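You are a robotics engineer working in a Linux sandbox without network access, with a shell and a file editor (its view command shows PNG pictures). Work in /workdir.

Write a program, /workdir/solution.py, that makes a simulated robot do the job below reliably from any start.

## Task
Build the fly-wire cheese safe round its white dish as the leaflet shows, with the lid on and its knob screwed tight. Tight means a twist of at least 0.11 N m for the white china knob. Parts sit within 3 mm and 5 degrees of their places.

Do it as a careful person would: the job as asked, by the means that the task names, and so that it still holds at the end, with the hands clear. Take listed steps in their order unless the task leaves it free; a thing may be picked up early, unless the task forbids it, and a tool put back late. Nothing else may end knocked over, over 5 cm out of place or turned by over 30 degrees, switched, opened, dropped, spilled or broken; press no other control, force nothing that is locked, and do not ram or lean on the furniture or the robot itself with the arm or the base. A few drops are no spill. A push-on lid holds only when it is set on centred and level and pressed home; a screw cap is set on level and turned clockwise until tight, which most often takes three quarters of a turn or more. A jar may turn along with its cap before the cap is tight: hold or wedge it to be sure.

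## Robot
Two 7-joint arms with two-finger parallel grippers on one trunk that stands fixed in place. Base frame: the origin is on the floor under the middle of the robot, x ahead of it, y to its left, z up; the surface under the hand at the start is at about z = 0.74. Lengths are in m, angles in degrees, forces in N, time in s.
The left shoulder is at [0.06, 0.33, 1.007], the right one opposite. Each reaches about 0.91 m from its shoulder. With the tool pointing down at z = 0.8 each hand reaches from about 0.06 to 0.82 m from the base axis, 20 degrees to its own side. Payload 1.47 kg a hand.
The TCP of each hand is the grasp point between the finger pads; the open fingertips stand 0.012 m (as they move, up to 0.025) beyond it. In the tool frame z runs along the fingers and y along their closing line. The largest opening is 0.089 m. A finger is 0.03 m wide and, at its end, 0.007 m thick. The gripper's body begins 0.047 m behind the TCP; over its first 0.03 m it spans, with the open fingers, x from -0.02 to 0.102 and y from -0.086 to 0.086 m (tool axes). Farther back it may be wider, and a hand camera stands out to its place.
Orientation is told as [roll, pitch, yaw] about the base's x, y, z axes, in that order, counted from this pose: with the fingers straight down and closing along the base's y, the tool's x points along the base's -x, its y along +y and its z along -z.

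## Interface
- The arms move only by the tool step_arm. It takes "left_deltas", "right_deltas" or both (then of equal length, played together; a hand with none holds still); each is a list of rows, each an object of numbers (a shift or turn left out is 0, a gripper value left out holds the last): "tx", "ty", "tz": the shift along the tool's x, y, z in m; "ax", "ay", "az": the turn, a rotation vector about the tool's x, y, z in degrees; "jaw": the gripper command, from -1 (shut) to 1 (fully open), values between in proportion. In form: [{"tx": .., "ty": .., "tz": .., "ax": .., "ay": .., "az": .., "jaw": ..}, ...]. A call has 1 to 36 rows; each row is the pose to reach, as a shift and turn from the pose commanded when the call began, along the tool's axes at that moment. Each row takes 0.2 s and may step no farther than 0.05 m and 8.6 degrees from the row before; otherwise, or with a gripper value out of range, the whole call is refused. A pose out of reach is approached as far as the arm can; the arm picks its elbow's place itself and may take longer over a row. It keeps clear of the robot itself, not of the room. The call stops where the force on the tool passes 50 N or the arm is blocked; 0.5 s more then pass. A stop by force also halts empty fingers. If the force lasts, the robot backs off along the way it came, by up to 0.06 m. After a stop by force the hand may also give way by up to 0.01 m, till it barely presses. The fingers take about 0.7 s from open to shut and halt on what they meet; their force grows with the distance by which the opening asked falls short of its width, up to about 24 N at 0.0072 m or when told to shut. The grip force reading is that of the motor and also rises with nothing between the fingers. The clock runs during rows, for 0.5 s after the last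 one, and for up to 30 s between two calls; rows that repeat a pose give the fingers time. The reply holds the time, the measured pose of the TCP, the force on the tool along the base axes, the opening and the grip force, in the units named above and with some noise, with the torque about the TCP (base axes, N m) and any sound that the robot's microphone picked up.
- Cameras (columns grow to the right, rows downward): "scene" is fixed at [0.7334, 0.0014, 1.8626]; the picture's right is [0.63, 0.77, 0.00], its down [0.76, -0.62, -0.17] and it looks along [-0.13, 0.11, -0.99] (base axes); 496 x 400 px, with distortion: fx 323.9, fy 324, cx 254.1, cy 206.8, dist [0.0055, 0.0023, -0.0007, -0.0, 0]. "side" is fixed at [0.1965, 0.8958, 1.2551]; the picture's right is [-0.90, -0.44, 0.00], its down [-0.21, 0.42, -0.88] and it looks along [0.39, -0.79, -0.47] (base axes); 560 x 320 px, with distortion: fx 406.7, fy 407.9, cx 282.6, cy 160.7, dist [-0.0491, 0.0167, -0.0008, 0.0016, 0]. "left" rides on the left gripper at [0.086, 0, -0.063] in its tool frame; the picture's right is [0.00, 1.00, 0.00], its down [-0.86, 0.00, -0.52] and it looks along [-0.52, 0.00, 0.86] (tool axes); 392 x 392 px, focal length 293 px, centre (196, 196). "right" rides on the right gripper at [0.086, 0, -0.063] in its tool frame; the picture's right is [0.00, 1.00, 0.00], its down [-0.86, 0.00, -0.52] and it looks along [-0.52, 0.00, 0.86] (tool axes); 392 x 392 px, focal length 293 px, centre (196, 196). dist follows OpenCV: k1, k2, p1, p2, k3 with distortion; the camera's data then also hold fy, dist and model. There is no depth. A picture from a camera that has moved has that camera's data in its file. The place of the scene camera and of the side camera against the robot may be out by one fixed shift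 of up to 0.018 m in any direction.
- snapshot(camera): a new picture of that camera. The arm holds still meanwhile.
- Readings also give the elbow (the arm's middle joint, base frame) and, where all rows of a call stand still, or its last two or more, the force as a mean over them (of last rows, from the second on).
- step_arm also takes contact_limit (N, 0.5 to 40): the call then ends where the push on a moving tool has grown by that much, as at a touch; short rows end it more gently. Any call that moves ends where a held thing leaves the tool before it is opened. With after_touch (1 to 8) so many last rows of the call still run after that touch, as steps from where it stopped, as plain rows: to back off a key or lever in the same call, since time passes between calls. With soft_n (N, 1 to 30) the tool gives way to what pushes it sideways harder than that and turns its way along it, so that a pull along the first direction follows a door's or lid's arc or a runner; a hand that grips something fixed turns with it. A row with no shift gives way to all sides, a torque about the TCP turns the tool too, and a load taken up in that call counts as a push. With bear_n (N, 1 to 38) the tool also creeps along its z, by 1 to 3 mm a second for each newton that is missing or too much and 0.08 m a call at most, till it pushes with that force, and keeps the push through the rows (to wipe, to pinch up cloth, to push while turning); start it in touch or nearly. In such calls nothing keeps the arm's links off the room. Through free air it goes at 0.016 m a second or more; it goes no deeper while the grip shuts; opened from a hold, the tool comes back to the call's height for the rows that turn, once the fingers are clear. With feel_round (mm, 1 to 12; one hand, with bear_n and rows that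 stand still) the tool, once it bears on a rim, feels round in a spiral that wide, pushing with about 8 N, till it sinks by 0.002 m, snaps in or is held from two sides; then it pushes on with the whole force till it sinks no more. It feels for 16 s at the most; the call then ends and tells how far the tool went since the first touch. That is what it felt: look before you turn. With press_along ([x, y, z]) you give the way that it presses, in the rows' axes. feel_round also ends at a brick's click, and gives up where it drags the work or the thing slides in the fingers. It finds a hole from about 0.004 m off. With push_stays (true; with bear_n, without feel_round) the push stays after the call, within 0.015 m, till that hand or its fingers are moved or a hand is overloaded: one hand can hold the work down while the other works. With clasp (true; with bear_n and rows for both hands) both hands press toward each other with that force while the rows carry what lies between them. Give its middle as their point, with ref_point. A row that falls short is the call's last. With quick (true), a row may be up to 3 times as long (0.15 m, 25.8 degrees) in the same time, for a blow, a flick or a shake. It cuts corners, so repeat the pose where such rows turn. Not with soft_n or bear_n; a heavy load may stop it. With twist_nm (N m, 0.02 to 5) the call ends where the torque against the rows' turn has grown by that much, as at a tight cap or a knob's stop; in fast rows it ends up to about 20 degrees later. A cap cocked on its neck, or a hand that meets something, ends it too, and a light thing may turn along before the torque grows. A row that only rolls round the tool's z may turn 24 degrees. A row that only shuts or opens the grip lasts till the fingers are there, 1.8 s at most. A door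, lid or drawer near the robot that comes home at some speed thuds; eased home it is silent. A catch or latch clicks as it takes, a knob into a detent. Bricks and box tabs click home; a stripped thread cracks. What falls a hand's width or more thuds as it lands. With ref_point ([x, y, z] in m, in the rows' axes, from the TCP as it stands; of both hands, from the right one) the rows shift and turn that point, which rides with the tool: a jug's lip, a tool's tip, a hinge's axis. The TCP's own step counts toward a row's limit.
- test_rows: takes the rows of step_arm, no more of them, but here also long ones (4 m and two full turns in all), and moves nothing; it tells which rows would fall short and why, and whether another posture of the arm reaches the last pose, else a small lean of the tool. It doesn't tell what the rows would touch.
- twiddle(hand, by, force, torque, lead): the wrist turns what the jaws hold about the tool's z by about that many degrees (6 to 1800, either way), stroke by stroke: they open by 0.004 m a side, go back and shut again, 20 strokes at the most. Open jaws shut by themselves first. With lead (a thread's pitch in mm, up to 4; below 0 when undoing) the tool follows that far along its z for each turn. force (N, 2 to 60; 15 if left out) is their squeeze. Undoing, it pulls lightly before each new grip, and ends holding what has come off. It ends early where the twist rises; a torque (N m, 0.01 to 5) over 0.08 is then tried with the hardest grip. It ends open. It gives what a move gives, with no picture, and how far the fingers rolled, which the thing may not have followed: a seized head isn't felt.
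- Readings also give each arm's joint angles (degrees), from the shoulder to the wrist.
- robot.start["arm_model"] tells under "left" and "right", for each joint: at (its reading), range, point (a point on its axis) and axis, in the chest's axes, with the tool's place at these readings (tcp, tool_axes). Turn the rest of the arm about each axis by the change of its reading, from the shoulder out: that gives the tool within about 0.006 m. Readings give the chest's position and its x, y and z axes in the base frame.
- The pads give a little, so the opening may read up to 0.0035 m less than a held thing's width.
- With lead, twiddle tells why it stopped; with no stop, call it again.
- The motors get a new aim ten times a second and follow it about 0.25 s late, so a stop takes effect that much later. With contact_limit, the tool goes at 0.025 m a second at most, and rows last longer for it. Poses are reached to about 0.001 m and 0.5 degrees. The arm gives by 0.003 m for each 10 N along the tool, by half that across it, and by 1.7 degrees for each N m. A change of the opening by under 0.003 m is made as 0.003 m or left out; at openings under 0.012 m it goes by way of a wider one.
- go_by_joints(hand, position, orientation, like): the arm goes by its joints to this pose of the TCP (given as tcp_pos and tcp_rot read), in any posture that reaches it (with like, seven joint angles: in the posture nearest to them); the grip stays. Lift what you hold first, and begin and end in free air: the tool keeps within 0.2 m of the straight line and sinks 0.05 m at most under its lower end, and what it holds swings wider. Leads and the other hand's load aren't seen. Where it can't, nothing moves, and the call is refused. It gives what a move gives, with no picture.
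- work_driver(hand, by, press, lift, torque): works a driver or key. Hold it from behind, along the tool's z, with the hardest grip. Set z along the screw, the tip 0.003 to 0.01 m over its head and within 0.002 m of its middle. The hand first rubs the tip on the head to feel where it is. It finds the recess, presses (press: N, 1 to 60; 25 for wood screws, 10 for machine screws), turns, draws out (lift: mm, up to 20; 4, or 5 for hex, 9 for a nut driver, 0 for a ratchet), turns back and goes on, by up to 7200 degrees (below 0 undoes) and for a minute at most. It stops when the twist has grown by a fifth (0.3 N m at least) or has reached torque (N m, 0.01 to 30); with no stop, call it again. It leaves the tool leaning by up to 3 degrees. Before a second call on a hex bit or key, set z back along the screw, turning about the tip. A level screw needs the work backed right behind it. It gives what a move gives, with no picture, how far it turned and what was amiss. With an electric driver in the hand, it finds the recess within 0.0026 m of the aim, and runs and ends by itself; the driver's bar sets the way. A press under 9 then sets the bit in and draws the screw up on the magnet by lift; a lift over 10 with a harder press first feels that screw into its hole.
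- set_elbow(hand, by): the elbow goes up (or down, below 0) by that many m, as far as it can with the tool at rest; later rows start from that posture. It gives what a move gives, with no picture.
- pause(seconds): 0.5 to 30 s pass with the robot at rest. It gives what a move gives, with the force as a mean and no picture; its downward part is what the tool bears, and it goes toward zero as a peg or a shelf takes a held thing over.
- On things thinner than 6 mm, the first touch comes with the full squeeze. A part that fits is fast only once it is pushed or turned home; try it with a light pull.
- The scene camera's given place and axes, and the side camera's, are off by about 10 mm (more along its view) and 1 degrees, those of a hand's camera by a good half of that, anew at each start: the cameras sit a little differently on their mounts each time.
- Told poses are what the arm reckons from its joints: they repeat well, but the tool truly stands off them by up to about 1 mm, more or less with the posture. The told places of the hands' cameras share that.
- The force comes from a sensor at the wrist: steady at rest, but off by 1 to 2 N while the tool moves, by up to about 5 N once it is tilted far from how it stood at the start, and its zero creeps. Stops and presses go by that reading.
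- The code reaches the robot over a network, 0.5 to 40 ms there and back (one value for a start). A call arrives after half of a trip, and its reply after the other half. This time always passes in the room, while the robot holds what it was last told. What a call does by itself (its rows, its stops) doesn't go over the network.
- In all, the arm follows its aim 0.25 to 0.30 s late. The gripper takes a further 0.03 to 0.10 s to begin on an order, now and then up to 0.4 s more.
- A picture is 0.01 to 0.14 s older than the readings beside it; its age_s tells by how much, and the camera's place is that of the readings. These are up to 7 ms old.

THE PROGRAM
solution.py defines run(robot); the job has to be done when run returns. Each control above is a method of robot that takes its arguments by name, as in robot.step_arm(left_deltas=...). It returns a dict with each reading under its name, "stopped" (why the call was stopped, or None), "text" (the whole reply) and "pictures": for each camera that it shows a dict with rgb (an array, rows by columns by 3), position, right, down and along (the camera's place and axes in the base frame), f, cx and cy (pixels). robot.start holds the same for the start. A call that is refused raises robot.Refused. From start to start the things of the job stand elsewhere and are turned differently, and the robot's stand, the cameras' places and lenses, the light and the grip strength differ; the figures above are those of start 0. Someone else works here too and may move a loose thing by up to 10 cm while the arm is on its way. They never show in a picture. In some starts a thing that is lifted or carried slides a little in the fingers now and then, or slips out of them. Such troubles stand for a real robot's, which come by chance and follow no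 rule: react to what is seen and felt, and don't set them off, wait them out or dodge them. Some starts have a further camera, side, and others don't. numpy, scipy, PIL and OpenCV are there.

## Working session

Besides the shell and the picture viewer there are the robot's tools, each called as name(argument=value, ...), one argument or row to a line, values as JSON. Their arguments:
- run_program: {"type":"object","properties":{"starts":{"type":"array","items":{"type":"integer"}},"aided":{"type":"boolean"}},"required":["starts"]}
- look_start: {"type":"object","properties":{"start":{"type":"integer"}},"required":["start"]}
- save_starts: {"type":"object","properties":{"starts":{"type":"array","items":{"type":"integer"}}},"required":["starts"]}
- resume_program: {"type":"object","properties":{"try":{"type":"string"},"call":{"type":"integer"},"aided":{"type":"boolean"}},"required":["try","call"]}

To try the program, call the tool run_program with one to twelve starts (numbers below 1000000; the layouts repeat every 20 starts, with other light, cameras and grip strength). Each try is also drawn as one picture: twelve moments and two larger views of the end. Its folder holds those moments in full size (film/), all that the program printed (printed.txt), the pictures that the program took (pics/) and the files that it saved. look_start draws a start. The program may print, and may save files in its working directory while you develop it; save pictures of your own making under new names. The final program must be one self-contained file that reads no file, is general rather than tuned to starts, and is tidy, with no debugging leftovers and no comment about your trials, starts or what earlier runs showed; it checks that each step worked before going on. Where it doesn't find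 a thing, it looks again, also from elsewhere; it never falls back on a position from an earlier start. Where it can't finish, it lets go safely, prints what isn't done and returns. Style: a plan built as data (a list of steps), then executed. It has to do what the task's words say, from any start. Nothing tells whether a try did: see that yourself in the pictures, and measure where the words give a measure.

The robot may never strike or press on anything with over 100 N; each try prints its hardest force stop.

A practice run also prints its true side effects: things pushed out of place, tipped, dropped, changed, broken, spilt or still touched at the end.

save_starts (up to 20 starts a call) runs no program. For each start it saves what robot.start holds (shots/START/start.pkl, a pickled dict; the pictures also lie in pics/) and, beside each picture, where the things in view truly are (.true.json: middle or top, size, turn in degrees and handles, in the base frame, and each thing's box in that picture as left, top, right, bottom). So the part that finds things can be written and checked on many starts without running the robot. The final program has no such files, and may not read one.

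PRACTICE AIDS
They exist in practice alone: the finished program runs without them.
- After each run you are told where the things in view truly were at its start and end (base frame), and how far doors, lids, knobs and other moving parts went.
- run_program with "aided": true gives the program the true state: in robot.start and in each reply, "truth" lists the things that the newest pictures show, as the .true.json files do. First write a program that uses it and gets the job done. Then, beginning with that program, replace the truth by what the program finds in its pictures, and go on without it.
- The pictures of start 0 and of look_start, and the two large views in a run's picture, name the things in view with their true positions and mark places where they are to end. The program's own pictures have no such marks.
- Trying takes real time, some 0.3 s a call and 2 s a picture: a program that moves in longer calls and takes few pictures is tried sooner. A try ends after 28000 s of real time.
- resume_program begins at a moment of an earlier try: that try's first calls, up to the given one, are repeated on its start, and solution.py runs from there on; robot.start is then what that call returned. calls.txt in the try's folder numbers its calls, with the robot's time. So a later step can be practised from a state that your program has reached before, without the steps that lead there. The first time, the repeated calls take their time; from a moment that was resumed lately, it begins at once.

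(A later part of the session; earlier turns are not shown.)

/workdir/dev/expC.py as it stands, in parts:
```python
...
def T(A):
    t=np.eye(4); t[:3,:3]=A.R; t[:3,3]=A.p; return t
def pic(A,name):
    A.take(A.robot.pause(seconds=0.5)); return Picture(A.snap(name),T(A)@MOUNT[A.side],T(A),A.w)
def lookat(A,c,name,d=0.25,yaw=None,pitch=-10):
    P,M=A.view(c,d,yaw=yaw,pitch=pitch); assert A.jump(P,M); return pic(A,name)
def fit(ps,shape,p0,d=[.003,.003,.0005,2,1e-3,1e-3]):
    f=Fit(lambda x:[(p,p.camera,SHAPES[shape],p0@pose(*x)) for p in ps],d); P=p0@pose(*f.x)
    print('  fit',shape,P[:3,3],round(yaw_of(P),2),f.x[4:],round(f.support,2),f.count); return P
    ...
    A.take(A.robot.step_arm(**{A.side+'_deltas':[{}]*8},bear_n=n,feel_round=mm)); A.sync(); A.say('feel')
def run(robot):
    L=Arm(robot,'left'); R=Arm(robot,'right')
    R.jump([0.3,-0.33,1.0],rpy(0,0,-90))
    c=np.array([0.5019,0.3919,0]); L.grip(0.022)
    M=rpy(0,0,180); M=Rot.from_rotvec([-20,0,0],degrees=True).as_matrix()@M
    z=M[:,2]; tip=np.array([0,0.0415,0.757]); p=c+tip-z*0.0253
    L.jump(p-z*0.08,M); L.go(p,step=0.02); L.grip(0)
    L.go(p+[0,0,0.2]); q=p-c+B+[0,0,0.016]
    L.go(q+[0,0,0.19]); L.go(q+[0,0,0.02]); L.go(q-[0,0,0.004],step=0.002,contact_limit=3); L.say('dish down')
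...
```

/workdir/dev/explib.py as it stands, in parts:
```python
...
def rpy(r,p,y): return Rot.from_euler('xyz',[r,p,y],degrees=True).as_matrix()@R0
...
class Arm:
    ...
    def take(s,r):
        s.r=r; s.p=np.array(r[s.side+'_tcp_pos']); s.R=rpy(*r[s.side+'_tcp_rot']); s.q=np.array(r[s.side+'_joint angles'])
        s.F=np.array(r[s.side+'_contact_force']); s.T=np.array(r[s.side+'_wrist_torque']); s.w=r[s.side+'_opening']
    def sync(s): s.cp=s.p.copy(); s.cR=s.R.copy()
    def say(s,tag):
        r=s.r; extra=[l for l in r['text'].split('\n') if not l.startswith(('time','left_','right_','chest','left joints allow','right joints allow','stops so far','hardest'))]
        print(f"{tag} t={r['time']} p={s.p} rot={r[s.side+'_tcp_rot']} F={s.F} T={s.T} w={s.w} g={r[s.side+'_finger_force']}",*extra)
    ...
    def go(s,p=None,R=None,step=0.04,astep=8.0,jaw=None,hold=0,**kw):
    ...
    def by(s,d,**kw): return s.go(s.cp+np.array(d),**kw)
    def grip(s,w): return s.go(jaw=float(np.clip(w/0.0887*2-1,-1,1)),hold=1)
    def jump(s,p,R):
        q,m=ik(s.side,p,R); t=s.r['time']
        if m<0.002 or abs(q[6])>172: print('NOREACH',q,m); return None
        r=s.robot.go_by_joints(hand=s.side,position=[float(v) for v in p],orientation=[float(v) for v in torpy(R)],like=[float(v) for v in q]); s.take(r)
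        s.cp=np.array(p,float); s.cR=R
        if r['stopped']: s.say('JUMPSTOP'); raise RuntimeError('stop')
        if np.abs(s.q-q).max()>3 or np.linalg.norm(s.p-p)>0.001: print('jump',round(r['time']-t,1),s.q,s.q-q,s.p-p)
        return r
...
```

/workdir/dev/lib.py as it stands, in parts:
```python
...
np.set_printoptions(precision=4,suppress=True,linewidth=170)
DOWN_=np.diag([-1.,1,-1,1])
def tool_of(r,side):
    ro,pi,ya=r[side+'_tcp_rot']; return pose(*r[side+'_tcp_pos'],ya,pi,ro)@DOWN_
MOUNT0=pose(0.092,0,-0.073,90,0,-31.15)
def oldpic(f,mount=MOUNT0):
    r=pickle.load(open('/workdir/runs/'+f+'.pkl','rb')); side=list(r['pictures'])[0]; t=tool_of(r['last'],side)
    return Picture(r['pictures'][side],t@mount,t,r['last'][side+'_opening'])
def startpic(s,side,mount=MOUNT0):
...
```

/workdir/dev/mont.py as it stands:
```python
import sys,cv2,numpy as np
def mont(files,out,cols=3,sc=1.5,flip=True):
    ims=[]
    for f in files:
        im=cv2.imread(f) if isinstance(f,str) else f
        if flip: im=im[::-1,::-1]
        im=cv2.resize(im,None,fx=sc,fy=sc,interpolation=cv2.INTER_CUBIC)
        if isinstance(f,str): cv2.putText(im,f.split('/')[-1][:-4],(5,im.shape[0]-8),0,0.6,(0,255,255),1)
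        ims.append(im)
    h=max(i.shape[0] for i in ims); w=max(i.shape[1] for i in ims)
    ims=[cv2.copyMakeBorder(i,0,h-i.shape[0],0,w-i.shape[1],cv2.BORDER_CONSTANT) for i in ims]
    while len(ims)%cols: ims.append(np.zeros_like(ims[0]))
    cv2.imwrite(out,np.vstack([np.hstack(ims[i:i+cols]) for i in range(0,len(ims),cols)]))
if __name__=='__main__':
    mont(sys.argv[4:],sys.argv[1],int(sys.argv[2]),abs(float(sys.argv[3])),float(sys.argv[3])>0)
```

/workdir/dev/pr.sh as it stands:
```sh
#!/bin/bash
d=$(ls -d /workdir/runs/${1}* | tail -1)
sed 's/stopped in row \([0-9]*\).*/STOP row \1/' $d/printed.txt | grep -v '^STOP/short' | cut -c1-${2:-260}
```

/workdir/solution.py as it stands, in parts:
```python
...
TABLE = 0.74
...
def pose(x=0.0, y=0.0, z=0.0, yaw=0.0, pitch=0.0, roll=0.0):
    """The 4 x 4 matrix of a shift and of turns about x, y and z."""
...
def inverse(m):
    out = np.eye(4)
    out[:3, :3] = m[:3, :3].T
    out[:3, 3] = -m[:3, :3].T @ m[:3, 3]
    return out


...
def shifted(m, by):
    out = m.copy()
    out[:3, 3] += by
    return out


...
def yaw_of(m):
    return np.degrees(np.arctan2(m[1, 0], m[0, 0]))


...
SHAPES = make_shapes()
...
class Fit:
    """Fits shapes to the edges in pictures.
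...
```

```bash
cd /workdir; python3 - <<'E'
s=open('dev/expC.py').read()
head=s[:s.index('def run(robot)')]
open('dev/exphead.py','w').write(head+'''
DOWN_=np.diag([-1.,1,-1,1])
def goT(A,t,**k): return A.go(t[:3,3],t[:3,:3],**k)
def inhand(A,p,shape,H,d=[.004,.0002,.001,.2,1,.2],piv=0.09):
    f=Fit(lambda x:[(p,p.camera,SHAPES[shape],p.tool@H@pose(0,0,piv)@pose(*x)@pose(0,0,-piv))],d)
    print('  inhand',f.x*[1e3,1e3,1e3,1,1,1],round(f.support,2)); return H@pose(0,0,piv)@pose(*f.x)@pose(0,0,-piv)
''')
E
cat > dev/expD.py <<'E'
def run(robot):
    L=Arm(robot,'left'); R=Arm(robot,'right')
    base=pose(0.4989,-0.0567,TABLE,-101.9)
    pans=[pose(x-0.035,y+0.008,.746,-114.1) for x,y in((.6489,.2216),(.691,.2029),(.7328,.1837),(.7753,.165))]
    for i,(P,k) in enumerate(zip(pans,(1,2,3,0))):
        G=base@pose(0,0,0,90*k)@pose(0,-0.072,0.022)
        y0=yaw_of(P)%180; y0+=180*(y0<10); y1=(yaw_of(G)-20)%180+20
        p=P[:3,3]*[1,1,0]; h=G[:3,3]*[1,1,0]; M0=rpy(0,0,y0); M1=rpy(0,0,y1); print('panel',i,y0,y1,h)
        G=pose(*G[:3,3],y1)
        assert L.jump(p+[0,0,0.885],M0); L.go(p+[0,0,0.852],step=0.02); L.grip(0); L.say('grip'); pic(L,f'pan{i}g')
        L.by([0,0,0.02],step=0.005); L.go(np.array([.58,.2,1.01]) if i else L.cp+[0,0,0.13]); assert L.jump(h+[0,0,0.995],M1); L.go(h+[0,0,0.98],step=0.01)
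        for t in range(4):
            H=inhand(L,pic(L,f'pan{i}a{t}'),'panel',pose(0,0,0.106)@DOWN_)
            goT(L,shifted(G,[0,0,0.108])@inverse(H)); L.take(robot.pause(seconds=0.5)); e=inverse(G)@T(L)@H; print('   err',e[:3,3]*1000,Rot.from_matrix(e[:3,:3]).as_rotvec(degrees=True))
            L.go(L.cp-[0,0,0.014],step=0.002,contact_limit=3); L.say('panel in'); e=inverse(G)@T(L)@H; print('   err',e[:3,3]*1000,Rot.from_matrix(e[:3,:3]).as_rotvec(degrees=True))
            if e[2,3]<0.099: break
            L.by([0,0,0.006])
        pic(L,f'pan{i}b')
        L.go(L.cp*[1,1,0]+[0,0,0.865],step=0.004,contact_limit=5); L.say('panel down'); pic(L,f'pan{i}c')
        assert L.p[2]<0.872
        L.grip(0.025); L.say('open'); L.by([0,0,0.07],step=0.02)
    ps=[lookat(L,B+[0,0,0.84],f'pans_a',yaw=180,d=0.24),lookat(L,B+[0,0,0.84],f'pans_b',yaw=220,d=0.24,pitch=0)]
    fit(ps,'base',base)
    for k in range(4): print((base@pose(0,0,0,90*k)@pose(-.072,-.072))[:2,3]); fit(ps,'post',base@pose(0,0,0,90*k)@pose(-.072,-.072,.022),[.001,.001,.001,2,1,1])
    L.jump([0.3,0.33,1.0],rpy(0,0,90))
E
cat src/*.py dev/explib.py dev/m3.txt dev/exphead.py dev/expD.py > solution.py
```

```text
(no output)
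```

resume_program(
  try="009_start3",
  call=77,
  aided=true,
)

```text
start 3: the program ran to its end; ended at 264 s after 91 calls; force stops 0; side effects: none; picture: runs/010_start3/film.png
truly, at the start (base frame, m): oak safe base middle [0.499, -0.056, 0.751], turned -102.0 degrees; grooved corner post middle [0.449, 0.254, 0.811], turned -87.0 degrees; fly-wire panel middle [0.649, 0.222, 0.798], turned -114.0 degrees; grooved corner post middle [0.451, 0.2, 0.811], turned 3.0 degrees; fly-wire panel middle [0.691, 0.203, 0.798], turned -114.0 degrees; grooved corner post middle [0.454, 0.146, 0.811], turned -87.0 degrees; fly-wire panel middle [0.733, 0.185, 0.798], turned -114.0 degrees; grooved corner post middle [0.457, 0.092, 0.811], turned -177.0 degrees; fly-wire panel middle [0.775, 0.166, 0.798], turned -114.0 degrees; white cheese dish middle [0.502, 0.393, 0.754], turned -31.0 degrees; square top frame middle [0.52, -0.262, 0.747], turned -90.0 degrees; green safe lid middle [0.723, -0.242, 0.759], turned 163.0 degrees; white china knob middle [0.553, -0.441, 0.754], turned -10.0 degrees; post rack middle [0.453, 0.173, 0.751], turned -87.0 degrees; panel rack middle [0.712, 0.194, 0.75], turned -114.0 degrees
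truly, at the end (base frame, m): oak safe base middle [0.499, -0.056, 0.751], turned -102.0 degrees; grooved corner post middle [0.443, 0.029, 0.811], turned -102.0 degrees; fly-wire panel middle [0.484, -0.127, 0.814], turned -12.0 degrees; grooved corner post middle [0.584, 0.0, 0.811], turned 169.0 degrees; fly-wire panel middle [0.57, -0.071, 0.814], turned -102.0 degrees; grooved corner post middle [0.414, -0.112, 0.811], turned -12.0 degrees; fly-wire panel middle [0.514, 0.014, 0.814], turned -12.0 degrees; grooved corner post middle [0.555, -0.141, 0.811], turned 79.0 degrees; fly-wire panel middle [0.429, -0.041, 0.814], turned -102.0 degrees; white cheese dish middle [0.499, -0.056, 0.77], turned -32.0 degrees; square top frame middle [0.52, -0.262, 0.747], turned -90.0 degrees; green safe lid middle [0.723, -0.242, 0.759], turned 163.0 degrees; white china knob middle [0.553, -0.441, 0.754], turned -10.0 degrees; post rack middle [0.453, 0.173, 0.751], turned -87.0 degrees
 -0.0011  0.0008]
grip t=199.8 p=[0.6977 0.1918 0.852 ] rot=[0.1, -0.2, 65.8] F=[0.4 0.  0.2] T=[-0.01  0.02  0.01] w=0.0056 g=26.1
jump 3.1 [31.4 15.4  4.  93.  -1.1 71.6 23.8] [-3.4753  0.1826  4.     -0.08   -1.1    -0.1026  0.8247] [ 0.0011 -0.0003 -0.0001]
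  inhand [-0.263  -0.0708  0.7495 -0.2238  0.0774 -0.0183] 0.76
   err [ -0.2041   0.3382 108.1504] [-0.0183  0.1775 -0.2238]
panel in t=214.5 p=[0.5136 0.0136 0.9612] rot=[0.0, 0.0, 168.1] F=[ 0.1 -0.1 -0.1] T=[0.03 0.01 0.  ] w=0.0056 g=25.9
   err [-0.2727  0.0806 93.9496] [-0.0181  0.0775 -0.2238]
STOP/short t=221.3 p=[0.5139 0.0133 0.8679] rot=[0.0, 0.0, 168.1] F=[ 0.5 -0.1  0.6] T=[0.01 0.05 0.  ] w=0.0056 g=26.1 stopped in row 25 (left hand): the force on the tool changed by as much as was asked; the commanded pose now lies on the row's line, as far along as the tool got
panel down t=221.3 p=[0.5139 0.0133 0.8679] rot=[0.0, 0.0, 168.1] F=[ 0.5 -0.1  0.6] T=[0.01 0.05 0.  ] w=0.0056 g=26.1 stopped in row 25 (left hand): the force on the tool changed by as much as was asked; the commanded pose now lies on the row's line, as far along as the tool got
open t=223.5 p=[0.5139 0.0133 0.8678] rot=[0.0, 0.0, 168.1] F=[0.1 0.  0. ] T=[0.   0.01 0.  ] w=0.0248 g=0.1
panel 3 65.89999999999999 78.1 [ 0.4284 -0.0419  0.    ]
grip t=230.1 p=[0.7401 0.173  0.852 ] rot=[0.1, 0.1, 66.1] F=[ 0.3 -0.1  0.3] T=[0.   0.01 0.  ] w=0.0056 g=25.8
jump 1.6 [ 41.    9.4   4.6 101.   -0.8  69.6 -56.2] [-4.2636  0.0726  4.6     0.1133 -0.8    -0.1859  0.4364] [ 0.0003 -0.0002 -0.0003]
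  inhand [-0.4526  0.0379  1.0403 -0.2824  0.1691  0.0163] 0.92
   err [ -0.2875  -0.1709 108.2421] [0.0158 0.2691 0.0175]
panel in t=243.4 p=[ 0.429  -0.0415  0.9609] rot=[0.0, 0.0, 78.4] F=[ 0.2 -0.3  0.1] T=[0.03 0.03 0.  ] w=0.0056 g=26.4
   err [-0.2587 -0.4069 93.9407] [0.0163 0.1691 0.0175]
panel down t=249.8 p=[ 0.429  -0.0418  0.8679] rot=[-0.1, 0.1, 78.4] F=[-0.5  1.   4.6] T=[ 0.07  0.07 -0.03] w=0.0056 g=25.9
open t=252.4 p=[ 0.429  -0.0419  0.8679] rot=[-0.1, 0.1, 78.4] F=[0.1 0.  0.3] T=[ 0.01  0.01 -0.01] w=0.0248 g=0.1
  fit base [ 0.4991 -0.0567  0.7402] -101.91 [-0.  0.] 0.52 482
[0.4433 0.0286]
  fit post [0.4435 0.0285 0.7628] -101.54 [-0.3393  0.2919] 0.75 211
[ 0.4136 -0.1123]
  fit post [ 0.4134 -0.1124  0.7629] -12.17 [-0.1568  0.0682] 0.73 254
[ 0.5545 -0.142 ]
  fit post [ 0.5548 -0.1422  0.7629] 78.39 [-0.0214 -0.1842] 0.82 256
[ 0.5842 -0.0011]
  fit post [ 0.5846 -0.0012  0.7628] 168.85 [0.1377 0.1297] 0.77 225
```

```bash
cd /workdir; dev/pr.sh 010
```

```text
panel 0 65.89999999999999 168.1 [ 0.4841 -0.1272  0.    ]
jump 1.0 [   7.2   22.3    3.6  101.5   -1.5   56.2 -102.8] [-3.0739  0.0989  3.6    -0.1532 -1.5     0.0543  1.0261] [ 0.0001 -0.0004  0.0002]
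grip t=140.8 p=[0.6141 0.2301 0.8523] rot=[0.0, 0.1, 66.0] F=[0.  0.  0.3] T=[-0.01  0.01  0.  ] w=0.0056 g=25.9
  inhand [-2.2405 -0.051   0.4131 -0.3015  0.043   0.069 ] 0.8
   err [ -0.0868  -0.0552 107.4132] [0.0689 0.0431 0.0984]
panel in t=155.6 p=[ 0.4821 -0.1267  0.9616] rot=[0.0, 0.0, 168.5] F=[0.4 0.1 0. ] T=[-0.02  0.06  0.01] w=0.0056 g=25.5
   err [-0.3031  0.0014 94.0132] [0.0689 0.0431 0.0984]
panel down t=162.6 p=[ 0.4823 -0.1273  0.8685] rot=[0.0, 0.1, 168.5] F=[0.4 0.1 0.5] T=[-0.03 -0.02 -0.01] w=0.0056 g=25.8 STOP row 25
open t=164.7 p=[ 0.482  -0.1265  0.8683] rot=[0.0, 0.0, 168.5] F=[0.4 0.  0.1] T=[-0.01  0.06  0.  ] w=0.0248 g=0.1
panel 1 65.89999999999999 78.1 [ 0.5694 -0.0715  0.    ]
grip t=171.8 p=[0.6561 0.2108 0.8521] rot=[0.0, 0.1, 66.0] F=[0.4 0.  0.1] T=[-0.01  0.02 -0.01] w=0.0056 g=25.8
jump 1.7 [ 37.5  38.8   1.5  57.7  -1.   83.7 -63.1] [-0.7504  0.2802  1.5    -0.2433 -1.      0.163   0.5496] [ 0.0001 -0.0008 -0.0013]
  inhand [-1.1016  0.045   1.1737 -0.3027  0.3293  0.0374] 0.93
   err [  0.234    0.2457 106.9706] [ 0.1387  0.1296 -0.2023]
panel in t=184.1 p=[ 0.5698 -0.0703  0.96  ] rot=[0.1, -0.2, 78.2] F=[ 0.2 -0.1 -0.1] T=[ 0.    0.03 -0.01] w=0.0056 g=25.7
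   err [ 0.0589  0.1066 93.1706] [ 0.1387  0.1296 -0.2023]
panel down t=191.0 p=[ 0.5702 -0.0708  0.868 ] rot=[0.1, -0.1, 78.2] F=[ 0.1 -0.1  0.8] T=[-0.05  0.04  0.  ] w=0.0056 g=26.2 STOP row 24
open t=193.2 p=[ 0.5703 -0.0708  0.868 ] rot=[0.1, -0.1, 78.2] F=[0.2 0.  0.3] T=[0.01 0.04 0.  ] w=0.0248 g=0.0
panel 2 65.89999999999999 168.1 [0.5137 0.0138 0.    ]
jump 2.3 [  10.8   40.9    2.4   72.    -1.9   67.2 -100.9] [-1.4346  0.1313  2.4    -0.2537 -1.9     0.2224  0.9654] [ 0.     -0.0011  0.0008]
grip t=199.8 p=[0.6977 0.1918 0.852 ] rot=[0.1, -0.2, 65.8] F=[0.4 0.  0.2] T=[-0.01  0.02  0.01] w=0.0056 g=26.1
jump 3.1 [31.4 15.4  4.  93.  -1.1 71.6 23.8] [-3.4753  0.1826  4.     -0.08   -1.1    -0.1026  0.8247] [ 0.0011 -0.0003 -0.0001]
  inhand [-0.263  -0.0708  0.7495 -0.2238  0.0774 -0.0183] 0.76
   err [ -0.2041   0.3382 108.1504] [-0.0183  0.1775 -0.2238]
panel in t=214.5 p=[0.5136 0.0136 0.9612] rot=[0.0, 0.0, 168.1] F=[ 0.1 -0.1 -0.1] T=[0.03 0.01 0.  ] w=0.0056 g=25.9
   err [-0.2727  0.0806 93.9496] [-0.0181  0.0775 -0.2238]
panel down t=221.3 p=[0.5139 0.0133 0.8679] rot=[0.0, 0.0, 168.1] F=[ 0.5 -0.1  0.6] T=[0.01 0.05 0.  ] w=0.0056 g=26.1 STOP row 25
open t=223.5 p=[0.5139 0.0133 0.8678] rot=[0.0, 0.0, 168.1] F=[0.1 0.  0. ] T=[0.   0.01 0.  ] w=0.0248 g=0.1
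panel 3 65.89999999999999 78.1 [ 0.4284 -0.0419  0.    ]
grip t=230.1 p=[0.7401 0.173  0.852 ] rot=[0.1, 0.1, 66.1] F=[ 0.3 -0.1  0.3] T=[0.   0.01 0.  ] w=0.0056 g=25.8
jump 1.6 [ 41.    9.4   4.6 101.   -0.8  69.6 -56.2] [-4.2636  0.0726  4.6     0.1133 -0.8    -0.1859  0.4364] [ 0.0003 -0.0002 -0.0003]
  inhand [-0.4526  0.0379  1.0403 -0.2824  0.1691  0.0163] 0.92
   err [ -0.2875  -0.1709 108.2421] [0.0158 0.2691 0.0175]
panel in t=243.4 p=[ 0.429  -0.0415  0.9609] rot=[0.0, 0.0, 78.4] F=[ 0.2 -0.3  0.1] T=[0.03 0.03 0.  ] w=0.0056 g=26.4
   err [-0.2587 -0.4069 93.9407] [0.0163 0.1691 0.0175]
panel down t=249.8 p=[ 0.429  -0.0418  0.8679] rot=[-0.1, 0.1, 78.4] F=[-0.5  1.   4.6] T=[ 0.07  0.07 -0.03] w=0.0056 g=25.9
open t=252.4 p=[ 0.429  -0.0419  0.8679] rot=[-0.1, 0.1, 78.4] F=[0.1 0.  0.3] T=[ 0.01  0.01 -0.01] w=0.0248 g=0.1
  fit base [ 0.4991 -0.0567  0.7402] -101.91 [-0.  0.] 0.52 482
[0.4433 0.0286]
  fit post [0.4435 0.0285 0.7628] -101.54 [-0.3393  0.2919] 0.75 211
[ 0.4136 -0.1123]
  fit post [ 0.4134 -0.1124  0.7629] -12.17 [-0.1568  0.0682] 0.73 254
[ 0.5545 -0.142 ]
  fit post [ 0.5548 -0.1422  0.7629] 78.39 [-0.0214 -0.1842] 0.82 256
[ 0.5842 -0.0011]
  fit post [ 0.5846 -0.0012  0.7628] 168.85 [0.1377 0.1297] 0.77 225
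```

```bash
cd /workdir; tail -2 runs/010_start3/calls.txt; cat > dev/expE.py <<'E'
def run(robot):
    L=Arm(robot,'left'); R=Arm(robot,'right')
    base=pose(0.4989,-0.0567,TABLE,-101.9)
    ps=[lookat(R,B+[0,0,0.84],f'r_a',yaw=-180,d=0.24),lookat(R,B+[0,0,0.84],f'r_b',yaw=-130,d=0.24,pitch=0)]
    base=fit(ps,'base',base)
    for k in range(4): print((base@pose(0,0,0,90*k)@pose(-.072,-.072))[:2,3]); fit(ps,'post',base@pose(0,0,0,90*k)@pose(-.072,-.072,.022),[.001,.001,.001,2,1,1])
    F=pose(0.5194,-0.2622,TABLE,-90.26); G=base@pose(0,0,0.126)
    g=pose(0,-0.0725,0.0275)@DOWN_; R.grip(0.04)
    t=F@g; assert R.jump(t[:3,3]+[0,0,0.06],t[:3,:3]); goT(R,t,step=0.02); R.grip(0); R.say('frame grip'); pic(R,'fr_g')
    R.by([0,0,0.02],step=0.005); R.say('up'); R.by([0,0,0.16]); goT(R,shifted(G@g,[0,0,0.05])); goT(R,shifted(G@g,[0,0,0.02]),step=0.01)
    for k in range(3):
        H=inhand(R,pic(R,f'fr_a{k}'),'frame',inverse(g),[.002,.001,.001,.5,1,1],0.007)
        goT(R,shifted(G,[0,0,0.014])@inverse(H)); R.take(robot.pause(seconds=0.5)); e=inverse(G)@T(R)@H; print('   err',e[:3,3]*1000,Rot.from_matrix(e[:3,:3]).as_rotvec(degrees=True))
        R.go(R.cp-[0,0,0.018],step=0.002,contact_limit=6); R.say('frame in'); e=inverse(G)@T(R)@H; print('   err',e[:3,3]*1000,Rot.from_matrix(e[:3,:3]).as_rotvec(degrees=True))
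        pic(R,f'fr_b{k}')
        if e[2,3]<0.003: break
        R.by([0,0,0.012])
    R.grip(0.04); R.say('open'); R.by([0,0,0.06])
    ps=[lookat(R,B+[0,0,0.87],f'fr_c',yaw=-180,d=0.24),lookat(R,B+[0,0,0.87],f'fr_d',yaw=-130,d=0.24,pitch=0)]
    G=fit(ps,'frame',G,[.002,.002,.003,1,1,1])
    G=pose(*G[:2,3],0.873,yaw_of(G)); F=pose(0.7224,-0.2432,TABLE,162.52+90)
    g=pose(0,0,0.0415)@DOWN_
    t=F@g; assert R.jump(t[:3,3]+[0,0,0.06],t[:3,:3]); goT(R,t,step=0.02); R.grip(0); R.say('lid grip'); pic(R,'lid_g')
    R.by([0,0,0.02],step=0.005); R.say('up'); R.by([-0.05,0,0.16]); goT(R,shifted(G@g,[0,0,0.04])); goT(R,shifted(G@g,[0,0,0.015]),step=0.01)
    H=inhand(R,pic(R,f'lid_a'),'lid',inverse(g),[.002,.001,.001,2,1,1],0.02)
    goT(R,shifted(G,[0,0,0.01])@inverse(H)); R.go(R.cp-[0,0,0.014],step=0.002,contact_limit=6); R.say('lid in'); e=inverse(G)@T(R)@H; print('   err',e[:3,3]*1000,Rot.from_matrix(e[:3,:3]).as_rotvec(degrees=True))
    R.take(robot.step_arm(right_deltas=[{}]*8,bear_n=20)); R.sync(); R.say('bear'); pic(R,'lid_b')
    R.by([0,0,0.004],step=0.001,hold=2); R.say('pull'); R.by([0,0,-0.006],step=0.001,contact_limit=6); R.say('push')
    R.grip(0.05); R.by([0,0,0.06])
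    ps=[lookat(R,B+[0,0,0.89],f'lid_c',yaw=-180,d=0.22),lookat(R,B+[0,0,0.89],f'lid_d',yaw=-130,d=0.22,pitch=0)]
    G=fit(ps,'lid',G,[.002,.002,.003,1,1,1])
    F=pose(0.5529,-0.4416,TABLE,-120); g=pose(0,0,0.035)@DOWN_; G=pose(*G[:2,3],0.900,-120)
    t=F@g; assert R.jump(t[:3,3]+[0,0,0.1],t[:3,:3]); goT(R,t,step=0.02); R.grip(0); R.say('knob grip'); pic(R,'kn_g')
    R.by([0,0,0.22]); goT(R,shifted(G@g,[0,0,0.05])); goT(R,shifted(G@g,[0,0,0.018]),step=0.01)
    H=inhand(R,pic(R,f'kn_a'),'knob',inverse(g),[.002,.0002,.001,.01,1,.1],0.02)
    goT(R,shifted(G,[0,0,0.015])@inverse(H)); R.go(R.cp-[0,0,0.018],step=0.001,contact_limit=3); R.say('knob in'); e=inverse(G)@T(R)@H; print('   err',e[:3,3]*1000,Rot.from_matrix(e[:3,:3]).as_rotvec(degrees=True))
    pic(R,'kn_b')
E
cat src/*.py dev/explib.py dev/m3.txt dev/exphead.py dev/expE.py > solution.py
```

```text
167 260.0 s snapshot
168 264.5 s go_by_joints
```

resume_program(
  try="010_start3",
  call=168,
  aided=true,
)

```text
start 3: the program ran to its end; ended at 361 s after 87 calls; force stops 0; side effects: cs knob is still touched; picture: runs/011_start3/film.png
truly, at the start (base frame, m): oak safe base middle [0.499, -0.056, 0.751], turned -102.0 degrees; grooved corner post middle [0.449, 0.254, 0.811], turned -87.0 degrees; fly-wire panel middle [0.649, 0.222, 0.798], turned -114.0 degrees; grooved corner post middle [0.451, 0.2, 0.811], turned 3.0 degrees; fly-wire panel middle [0.691, 0.203, 0.798], turned -114.0 degrees; grooved corner post middle [0.454, 0.146, 0.811], turned -87.0 degrees; fly-wire panel middle [0.733, 0.185, 0.798], turned -114.0 degrees; grooved corner post middle [0.457, 0.092, 0.811], turned -177.0 degrees; fly-wire panel middle [0.775, 0.166, 0.798], turned -114.0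 degrees; white cheese dish middle [0.502, 0.393, 0.754], turned -31.0 degrees; square top frame middle [0.52, -0.262, 0.747], turned -90.0 degrees; green safe lid middle [0.723, -0.242, 0.759], turned 163.0 degrees; white china knob middle [0.553, -0.441, 0.754], turned -10.0 degrees; post rack middle [0.453, 0.173, 0.751], turned -87.0 degrees; panel rack middle [0.712, 0.194, 0.75], turned -114.0 degrees
truly, at the end (base frame, m): oak safe base middle [0.499, -0.056, 0.751], turned -102.0 degrees; grooved corner post middle [0.444, 0.029, 0.811], turned -102.0 degrees; fly-wire panel middle [0.485, -0.127, 0.814], turned -12.0 degrees; grooved corner post middle [0.585, 0.0, 0.811], turned 168.0 degrees; fly-wire panel middle [0.571, -0.07, 0.814], turned -102.0 degrees; grooved corner post middle [0.414, -0.112, 0.811], turned -12.0 degrees; fly-wire panel middle [0.515, 0.014, 0.814], turned -12.0 degrees; grooved corner post middle [0.555, -0.141, 0.811], turned 78.0 degrees; fly-wire panel middle [0.429, -0.041, 0.814], turned -102.0 degrees; white cheese dish middle [0.499, -0.055, 0.77], turned -32.0 degrees; square top frame middle [0.5, -0.055, 0.874], turned -102.0 degrees; green safe lid middle [0.501, -0.055, 0.892], turned 168.0 degrees; white china knob middle [0.503, -0.052, 0.926], turned -9.0 degrees; post rack middle [0.453, 0.173, 0.751], turned -87.0 degrees; panel rack middle [0.678, 0.202, 0.75], turned -114.0 degrees
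 0.9151 -0.0269  0.5365  0.1212] 0.8
STOP/short t=328.9 p=[ 0.5008 -0.0546  0.9151] rot=[0.0, -0.5, -102.1] F=[-0.6 -0.1  0. ] T=[0.   0.01 0.03] w=0.024 g=26.9 stopped in row 8 (right hand): the force on the tool changed by as much as was asked; the commanded pose now lies on the row's line, as far along as the tool got
lid in t=328.9 p=[ 0.5008 -0.0546  0.9151] rot=[0.0, -0.5, -102.1] F=[-0.6 -0.1  0. ] T=[0.   0.01 0.03] w=0.024 g=26.9 stopped in row 8 (right hand): the force on the tool changed by as much as was asked; the commanded pose now lies on the row's line, as far along as the tool got
   err [-0.2464  0.5006  1.5221] [ 0.1214  0.0365 -0.0486]
bear t=331.1 p=[ 0.5024 -0.0531  0.9151] rot=[0.6, -0.1, -102.1] F=[-4.4 -2.1 17.5] T=[-0.1   0.09  0.01] w=0.024 g=26.9
STOP/short t=334.0 p=[ 0.5023 -0.0534  0.915 ] rot=[0.6, -0.1, -102.1] F=[-3.2 -1.8 13. ] T=[-0.07  0.02  0.02] w=0.024 g=26.7
pull t=334.0 p=[ 0.5023 -0.0534  0.915 ] rot=[0.6, -0.1, -102.1] F=[-3.2 -1.8 13. ] T=[-0.07  0.02  0.02] w=0.024 g=26.7
STOP/short t=335.7 p=[ 0.5025 -0.0543  0.9152] rot=[0.3, -0.2, -102.1] F=[-1.3  0.1  0.5] T=[-0.09 -0.17  0.01] w=0.024 g=27.1 stopped in row 6 (right hand): the force on the tool changed by as much as was asked; the commanded pose now lies on the row's line, as far along as the tool got
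push t=335.7 p=[ 0.5025 -0.0543  0.9152] rot=[0.3, -0.2, -102.1] F=[-1.3  0.1  0.5] T=[-0.09 -0.17  0.01] w=0.024 g=27.1 stopped in row 6 (right hand): the force on the tool changed by as much as was asked; the commanded pose now lies on the row's line, as far along as the tool got
  fit lid [ 0.5013 -0.0546  0.8742] -102.03 [0.1244 0.0013] 0.85 309
knob grip t=348.1 p=[ 0.5527 -0.4413  0.7753] rot=[0.0, 0.0, -120.2] F=[-0.3  0.5 -0.1] T=[-0.07 -0.04  0.02] w=0.0316 g=26.5
  inhand [ 3.2305 -0.0933 -1.0413  0.      0.8802 -0.004 ] 0.91
STOP/short t=360.3 p=[ 0.5034 -0.0526  0.947 ] rot=[0.1, -0.8, -120.2] F=[-0.1  0.3  0.2] T=[-0.05 -0.02  0.01] w=0.0316 g=26.7 stopped in row 8 (right hand): the force on the tool changed by as much as was asked; the commanded pose now lies on the row's line, as far along as the tool got
knob in t=360.3 p=[ 0.5034 -0.0526  0.947 ] rot=[0.1, -0.8, -120.2] F=[-0.1  0.3  0.2] T=[-0.05 -0.02  0.01] w=0.0316 g=26.7 stopped in row 8 (right hand): the force on the tool changed by as much as was asked; the commanded pose now lies on the row's line, as far along as the tool got
   err [ 0.6476  0.7812 11.0053] [ 0.0961  0.0801 -0.1985]
```

```bash
cd /workdir; dev/pr.sh 011; tail -1 runs/011_start3/calls.txt; cd runs/011_start3; python3 ../../dev/mont.py ../../pics/a.png 4 1.2 r_a.png fr_g.png fr_a0.png fr_b0.png fr_c.png lid_g.png lid_a.png lid_b.png lid_c.png kn_g.png kn_a.png kn_b.png
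```

```text
  fit base [ 0.5    -0.0555  0.7401] -101.94 [ 0. -0.] 0.52 495
[0.4445 0.0298]
  fit post [0.4443 0.0299 0.7633] -101.8 [0.4272 0.3544] 0.81 244
[ 0.4147 -0.111 ]
  fit post [ 0.4143 -0.1116  0.7628] -12.21 [-0.0482  0.1772] 0.78 283
[ 0.5556 -0.1408]
  fit post [ 0.5555 -0.1414  0.763 ] 77.44 [-0.2912 -0.2813] 0.74 285
[0.5854 0.    ]
  fit post [ 0.5856 -0.0004  0.7635] 168.85 [ 0.3581 -0.2728] 0.78 219
jump 2.0 [ 15.5  -1.1  -5.6 144.1  -0.2  36.8 -79.8] [ 5.5132 -0.2748 -5.6     0.4171 -0.2    -0.3423 -0.0468] [-0.0009 -0.0004  0.0003]
frame grip t=277.4 p=[ 0.4473 -0.2619  0.7677] rot=[0.0, -0.1, -90.2] F=[-0.4  0.2  0.1] T=[ 0.01 -0.13  0.05] w=0.0252 g=26.9
up t=279.9 p=[ 0.4466 -0.2621  0.788 ] rot=[-0.2, -0.1, -90.2] F=[-0.2  0.2 -1.3] T=[-0.02  0.08  0.01] w=0.0248 g=27.2
  inhand [ 0.9365 -0.0599  1.0556  0.0483  0.6701 -0.0737] 0.93
   err [-0.3944 -0.2203 13.7464] [-0.0744  0.1699  0.1917]
frame in t=288.9 p=[ 0.4296 -0.039   0.9039] rot=[0.5, -0.6, -101.9] F=[-0.2  0.3 -0.3] T=[ 0.   -0.04  0.03] w=0.0248 g=27.1 STOP row 5
   err [-0.5071  0.356  11.9814] [0.4257 0.07   0.0972]
  inhand [ 0.8859 -0.0649  1.1379  0.0665  0.6445 -0.0045] 0.93
   err [ 0.275  -0.952  13.8291] [-0.4054 -0.1551  0.0048]
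frame in t=296.0 p=[ 0.4298 -0.039   0.8957] rot=[-0.1, -0.5, -102.1] F=[-0.4 -0.1  0.2] T=[ 0.   -0.04 -0.04] w=0.0248 g=26.4 STOP row 10
   err [-0.3821  0.277   3.1019] [-0.105   0.1447 -0.0912]
  inhand [ 0.8623 -0.0624  1.1238  0.1113  0.6735 -0.0125] 0.96
   err [ 1.0999 -0.5198 12.6846] [-0.5136  0.0747 -0.0509]
frame in t=303.0 p=[ 0.4292 -0.0393  0.8954] rot=[-0.1, -0.7, -102.1] F=[ 0.   0.2 -0.7] T=[0.03 0.06 0.  ] w=0.0248 g=26.8 STOP row 10
   err [ 0.101  -0.2466  2.7912] [-0.1138 -0.0263 -0.0466]
open t=305.2 p=[ 0.4282 -0.0395  0.8954] rot=[-0.1, -0.8, -102.1] F=[-0.1  0.3 -0.2] T=[-0.04 -0.01  0.02] w=0.0404 g=0.0
  fit frame [ 0.5    -0.0556  0.8676] -102.08 [ 0.212  -0.0125] 0.99 509
jump 2.6 [  8.3  47.   -1.1  68.7   0.8  64.4 -65.4] [ 0.8346 -0.0079 -1.1    -0.1932  0.8     0.3011 -0.3454] [-0.0005  0.0016  0.0009]
lid grip t=317.6 p=[ 0.7224 -0.2427  0.7822] rot=[0.0, -0.1, -107.4] F=[-0.2  0.3  0.1] T=[-0.04 -0.01  0.  ] w=0.024 g=26.3
up t=320.1 p=[ 0.7224 -0.2427  0.8015] rot=[-0.1, -0.1, -107.4] F=[-0.1  0.3 -1.8] T=[-0.04  0.    0.02] w=0.024 g=27.0
  inhand [ 0.7094 -0.0852  0.9151 -0.0269  0.5365  0.1212] 0.8
lid in t=328.9 p=[ 0.5008 -0.0546  0.9151] rot=[0.0, -0.5, -102.1] F=[-0.6 -0.1  0. ] T=[0.   0.01 0.03] w=0.024 g=26.9 STOP row 8
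   err [-0.2464  0.5006  1.5221] [ 0.1214  0.0365 -0.0486]
bear t=331.1 p=[ 0.5024 -0.0531  0.9151] rot=[0.6, -0.1, -102.1] F=[-4.4 -2.1 17.5] T=[-0.1   0.09  0.01] w=0.024 g=26.9
pull t=334.0 p=[ 0.5023 -0.0534  0.915 ] rot=[0.6, -0.1, -102.1] F=[-3.2 -1.8 13. ] T=[-0.07  0.02  0.02] w=0.024 g=26.7
push t=335.7 p=[ 0.5025 -0.0543  0.9152] rot=[0.3, -0.2, -102.1] F=[-1.3  0.1  0.5] T=[-0.09 -0.17  0.01] w=0.024 g=27.1 STOP row 6
  fit lid [ 0.5013 -0.0546  0.8742] -102.03 [0.1244 0.0013] 0.85 309
knob grip t=348.1 p=[ 0.5527 -0.4413  0.7753] rot=[0.0, 0.0, -120.2] F=[-0.3  0.5 -0.1] T=[-0.07 -0.04  0.02] w=0.0316 g=26.5
  inhand [ 3.2305 -0.0933 -1.0413  0.      0.8802 -0.004 ] 0.91
knob in t=360.3 p=[ 0.5034 -0.0526  0.947 ] rot=[0.1, -0.8, -120.2] F=[-0.1  0.3  0.2] T=[-0.05 -0.02  0.01] w=0.0316 g=26.7 STOP row 8
   err [ 0.6476  0.7812 11.0053] [ 0.0961  0.0801 -0.1985]
255 361.3 s snapshot
```

View /workdir/pics/a.png

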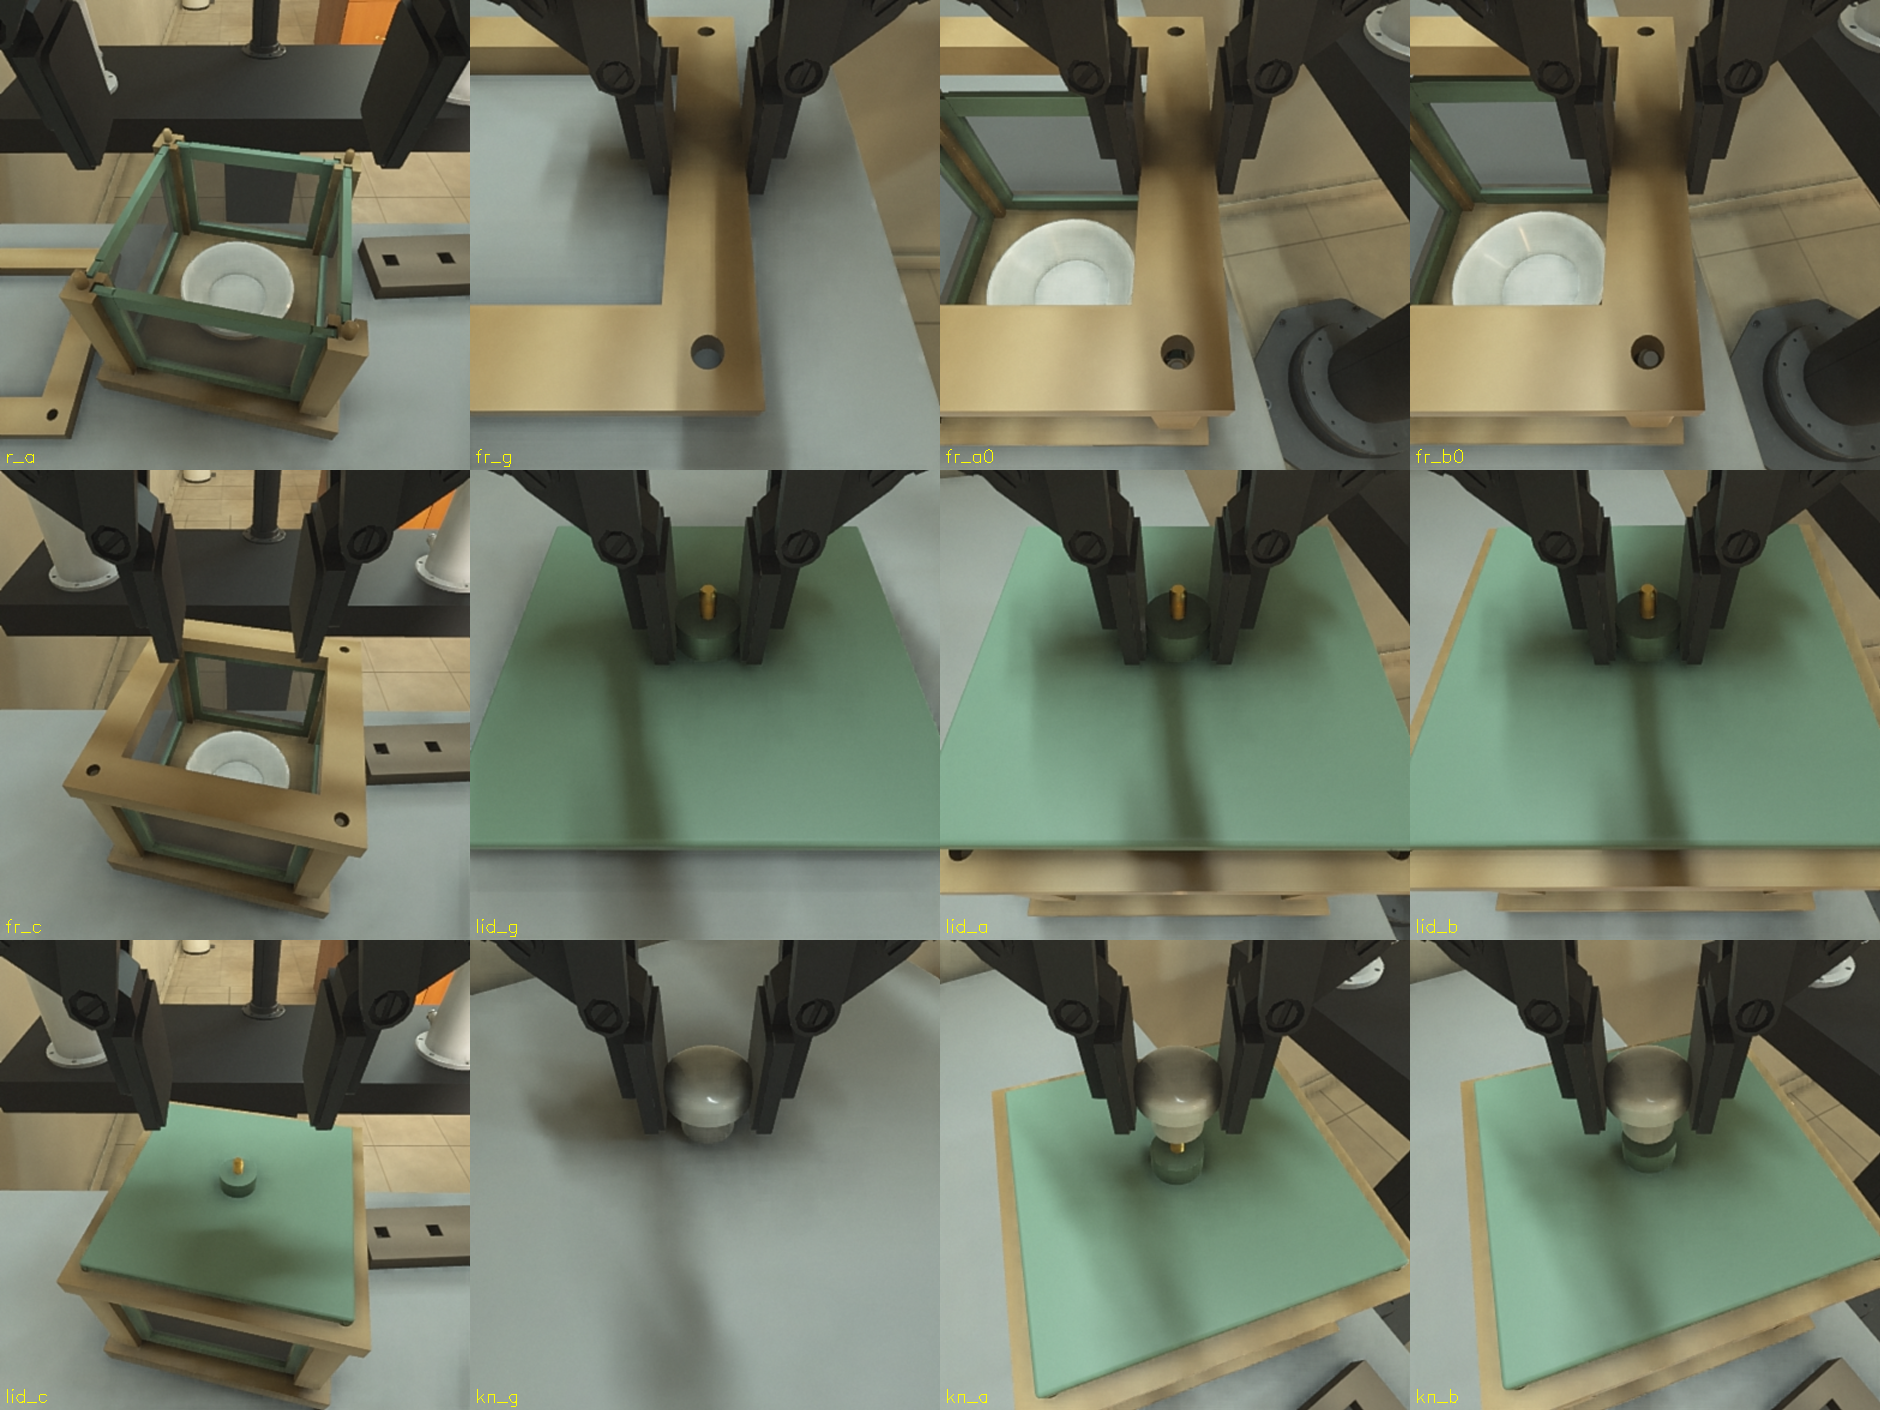

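```bash
cd /workdir; cat > dev/expF.py <<'E'
def run(robot):
    R=Arm(robot,'right') if 'right_tcp_pos' in robot.start else None
    if R is None:
        robot.start=robot.pause(seconds=0.5); R=Arm(robot,'right')
    R.by([0,0,0.005]); R.go([0.5009,-0.0550,0.952]); pic(R,'k0')
    R.go(R.cp-[0,0,0.02],step=0.001,contact_limit=3); R.say('knob in'); pic(R,'k1')
    R.take(robot.step_arm(right_deltas=[{}]*8,bear_n=4)); R.sync(); R.say('bear')
    for i in range(3):
        r=robot.step_arm(right_deltas=[{'az':10*(k+1)} for k in range(9)],bear_n=4,twist_nm=0.15); R.take(r); R.sync(); R.say('turn')
        if i==0:
            R.by([0,0,0.004],step=0.001,contact_limit=5); R.say('pull'); R.by([0,0,-0.004],step=0.001,contact_limit=3)
        break
    R.go(R=R.cR)
    for i in range(3):
        r=robot.twiddle(hand='right',by=720,force=15,torque=0.15,lead=1.0); R.take(r); R.sync(); R.say('twiddle'); print(r['text']); pic(R,f'k2{i}')
        if r['stopped']: break
    R.grip(0.032-0.01); R.say('regrip')
    for i in range(3):
        r=robot.step_arm(right_deltas=[{'az':0.5*(k+1)} for k in range(10)]+[{'az':5}]*2,twist_nm=0.2); R.take(r); R.sync(); R.say('turn')
        if r['stopped']: break
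    R.grip(0.06); R.by([0,0,0.05])
E
cat src/*.py dev/explib.py dev/m3.txt dev/exphead.py dev/expF.py > solution.py
```

```text
(no output)
```

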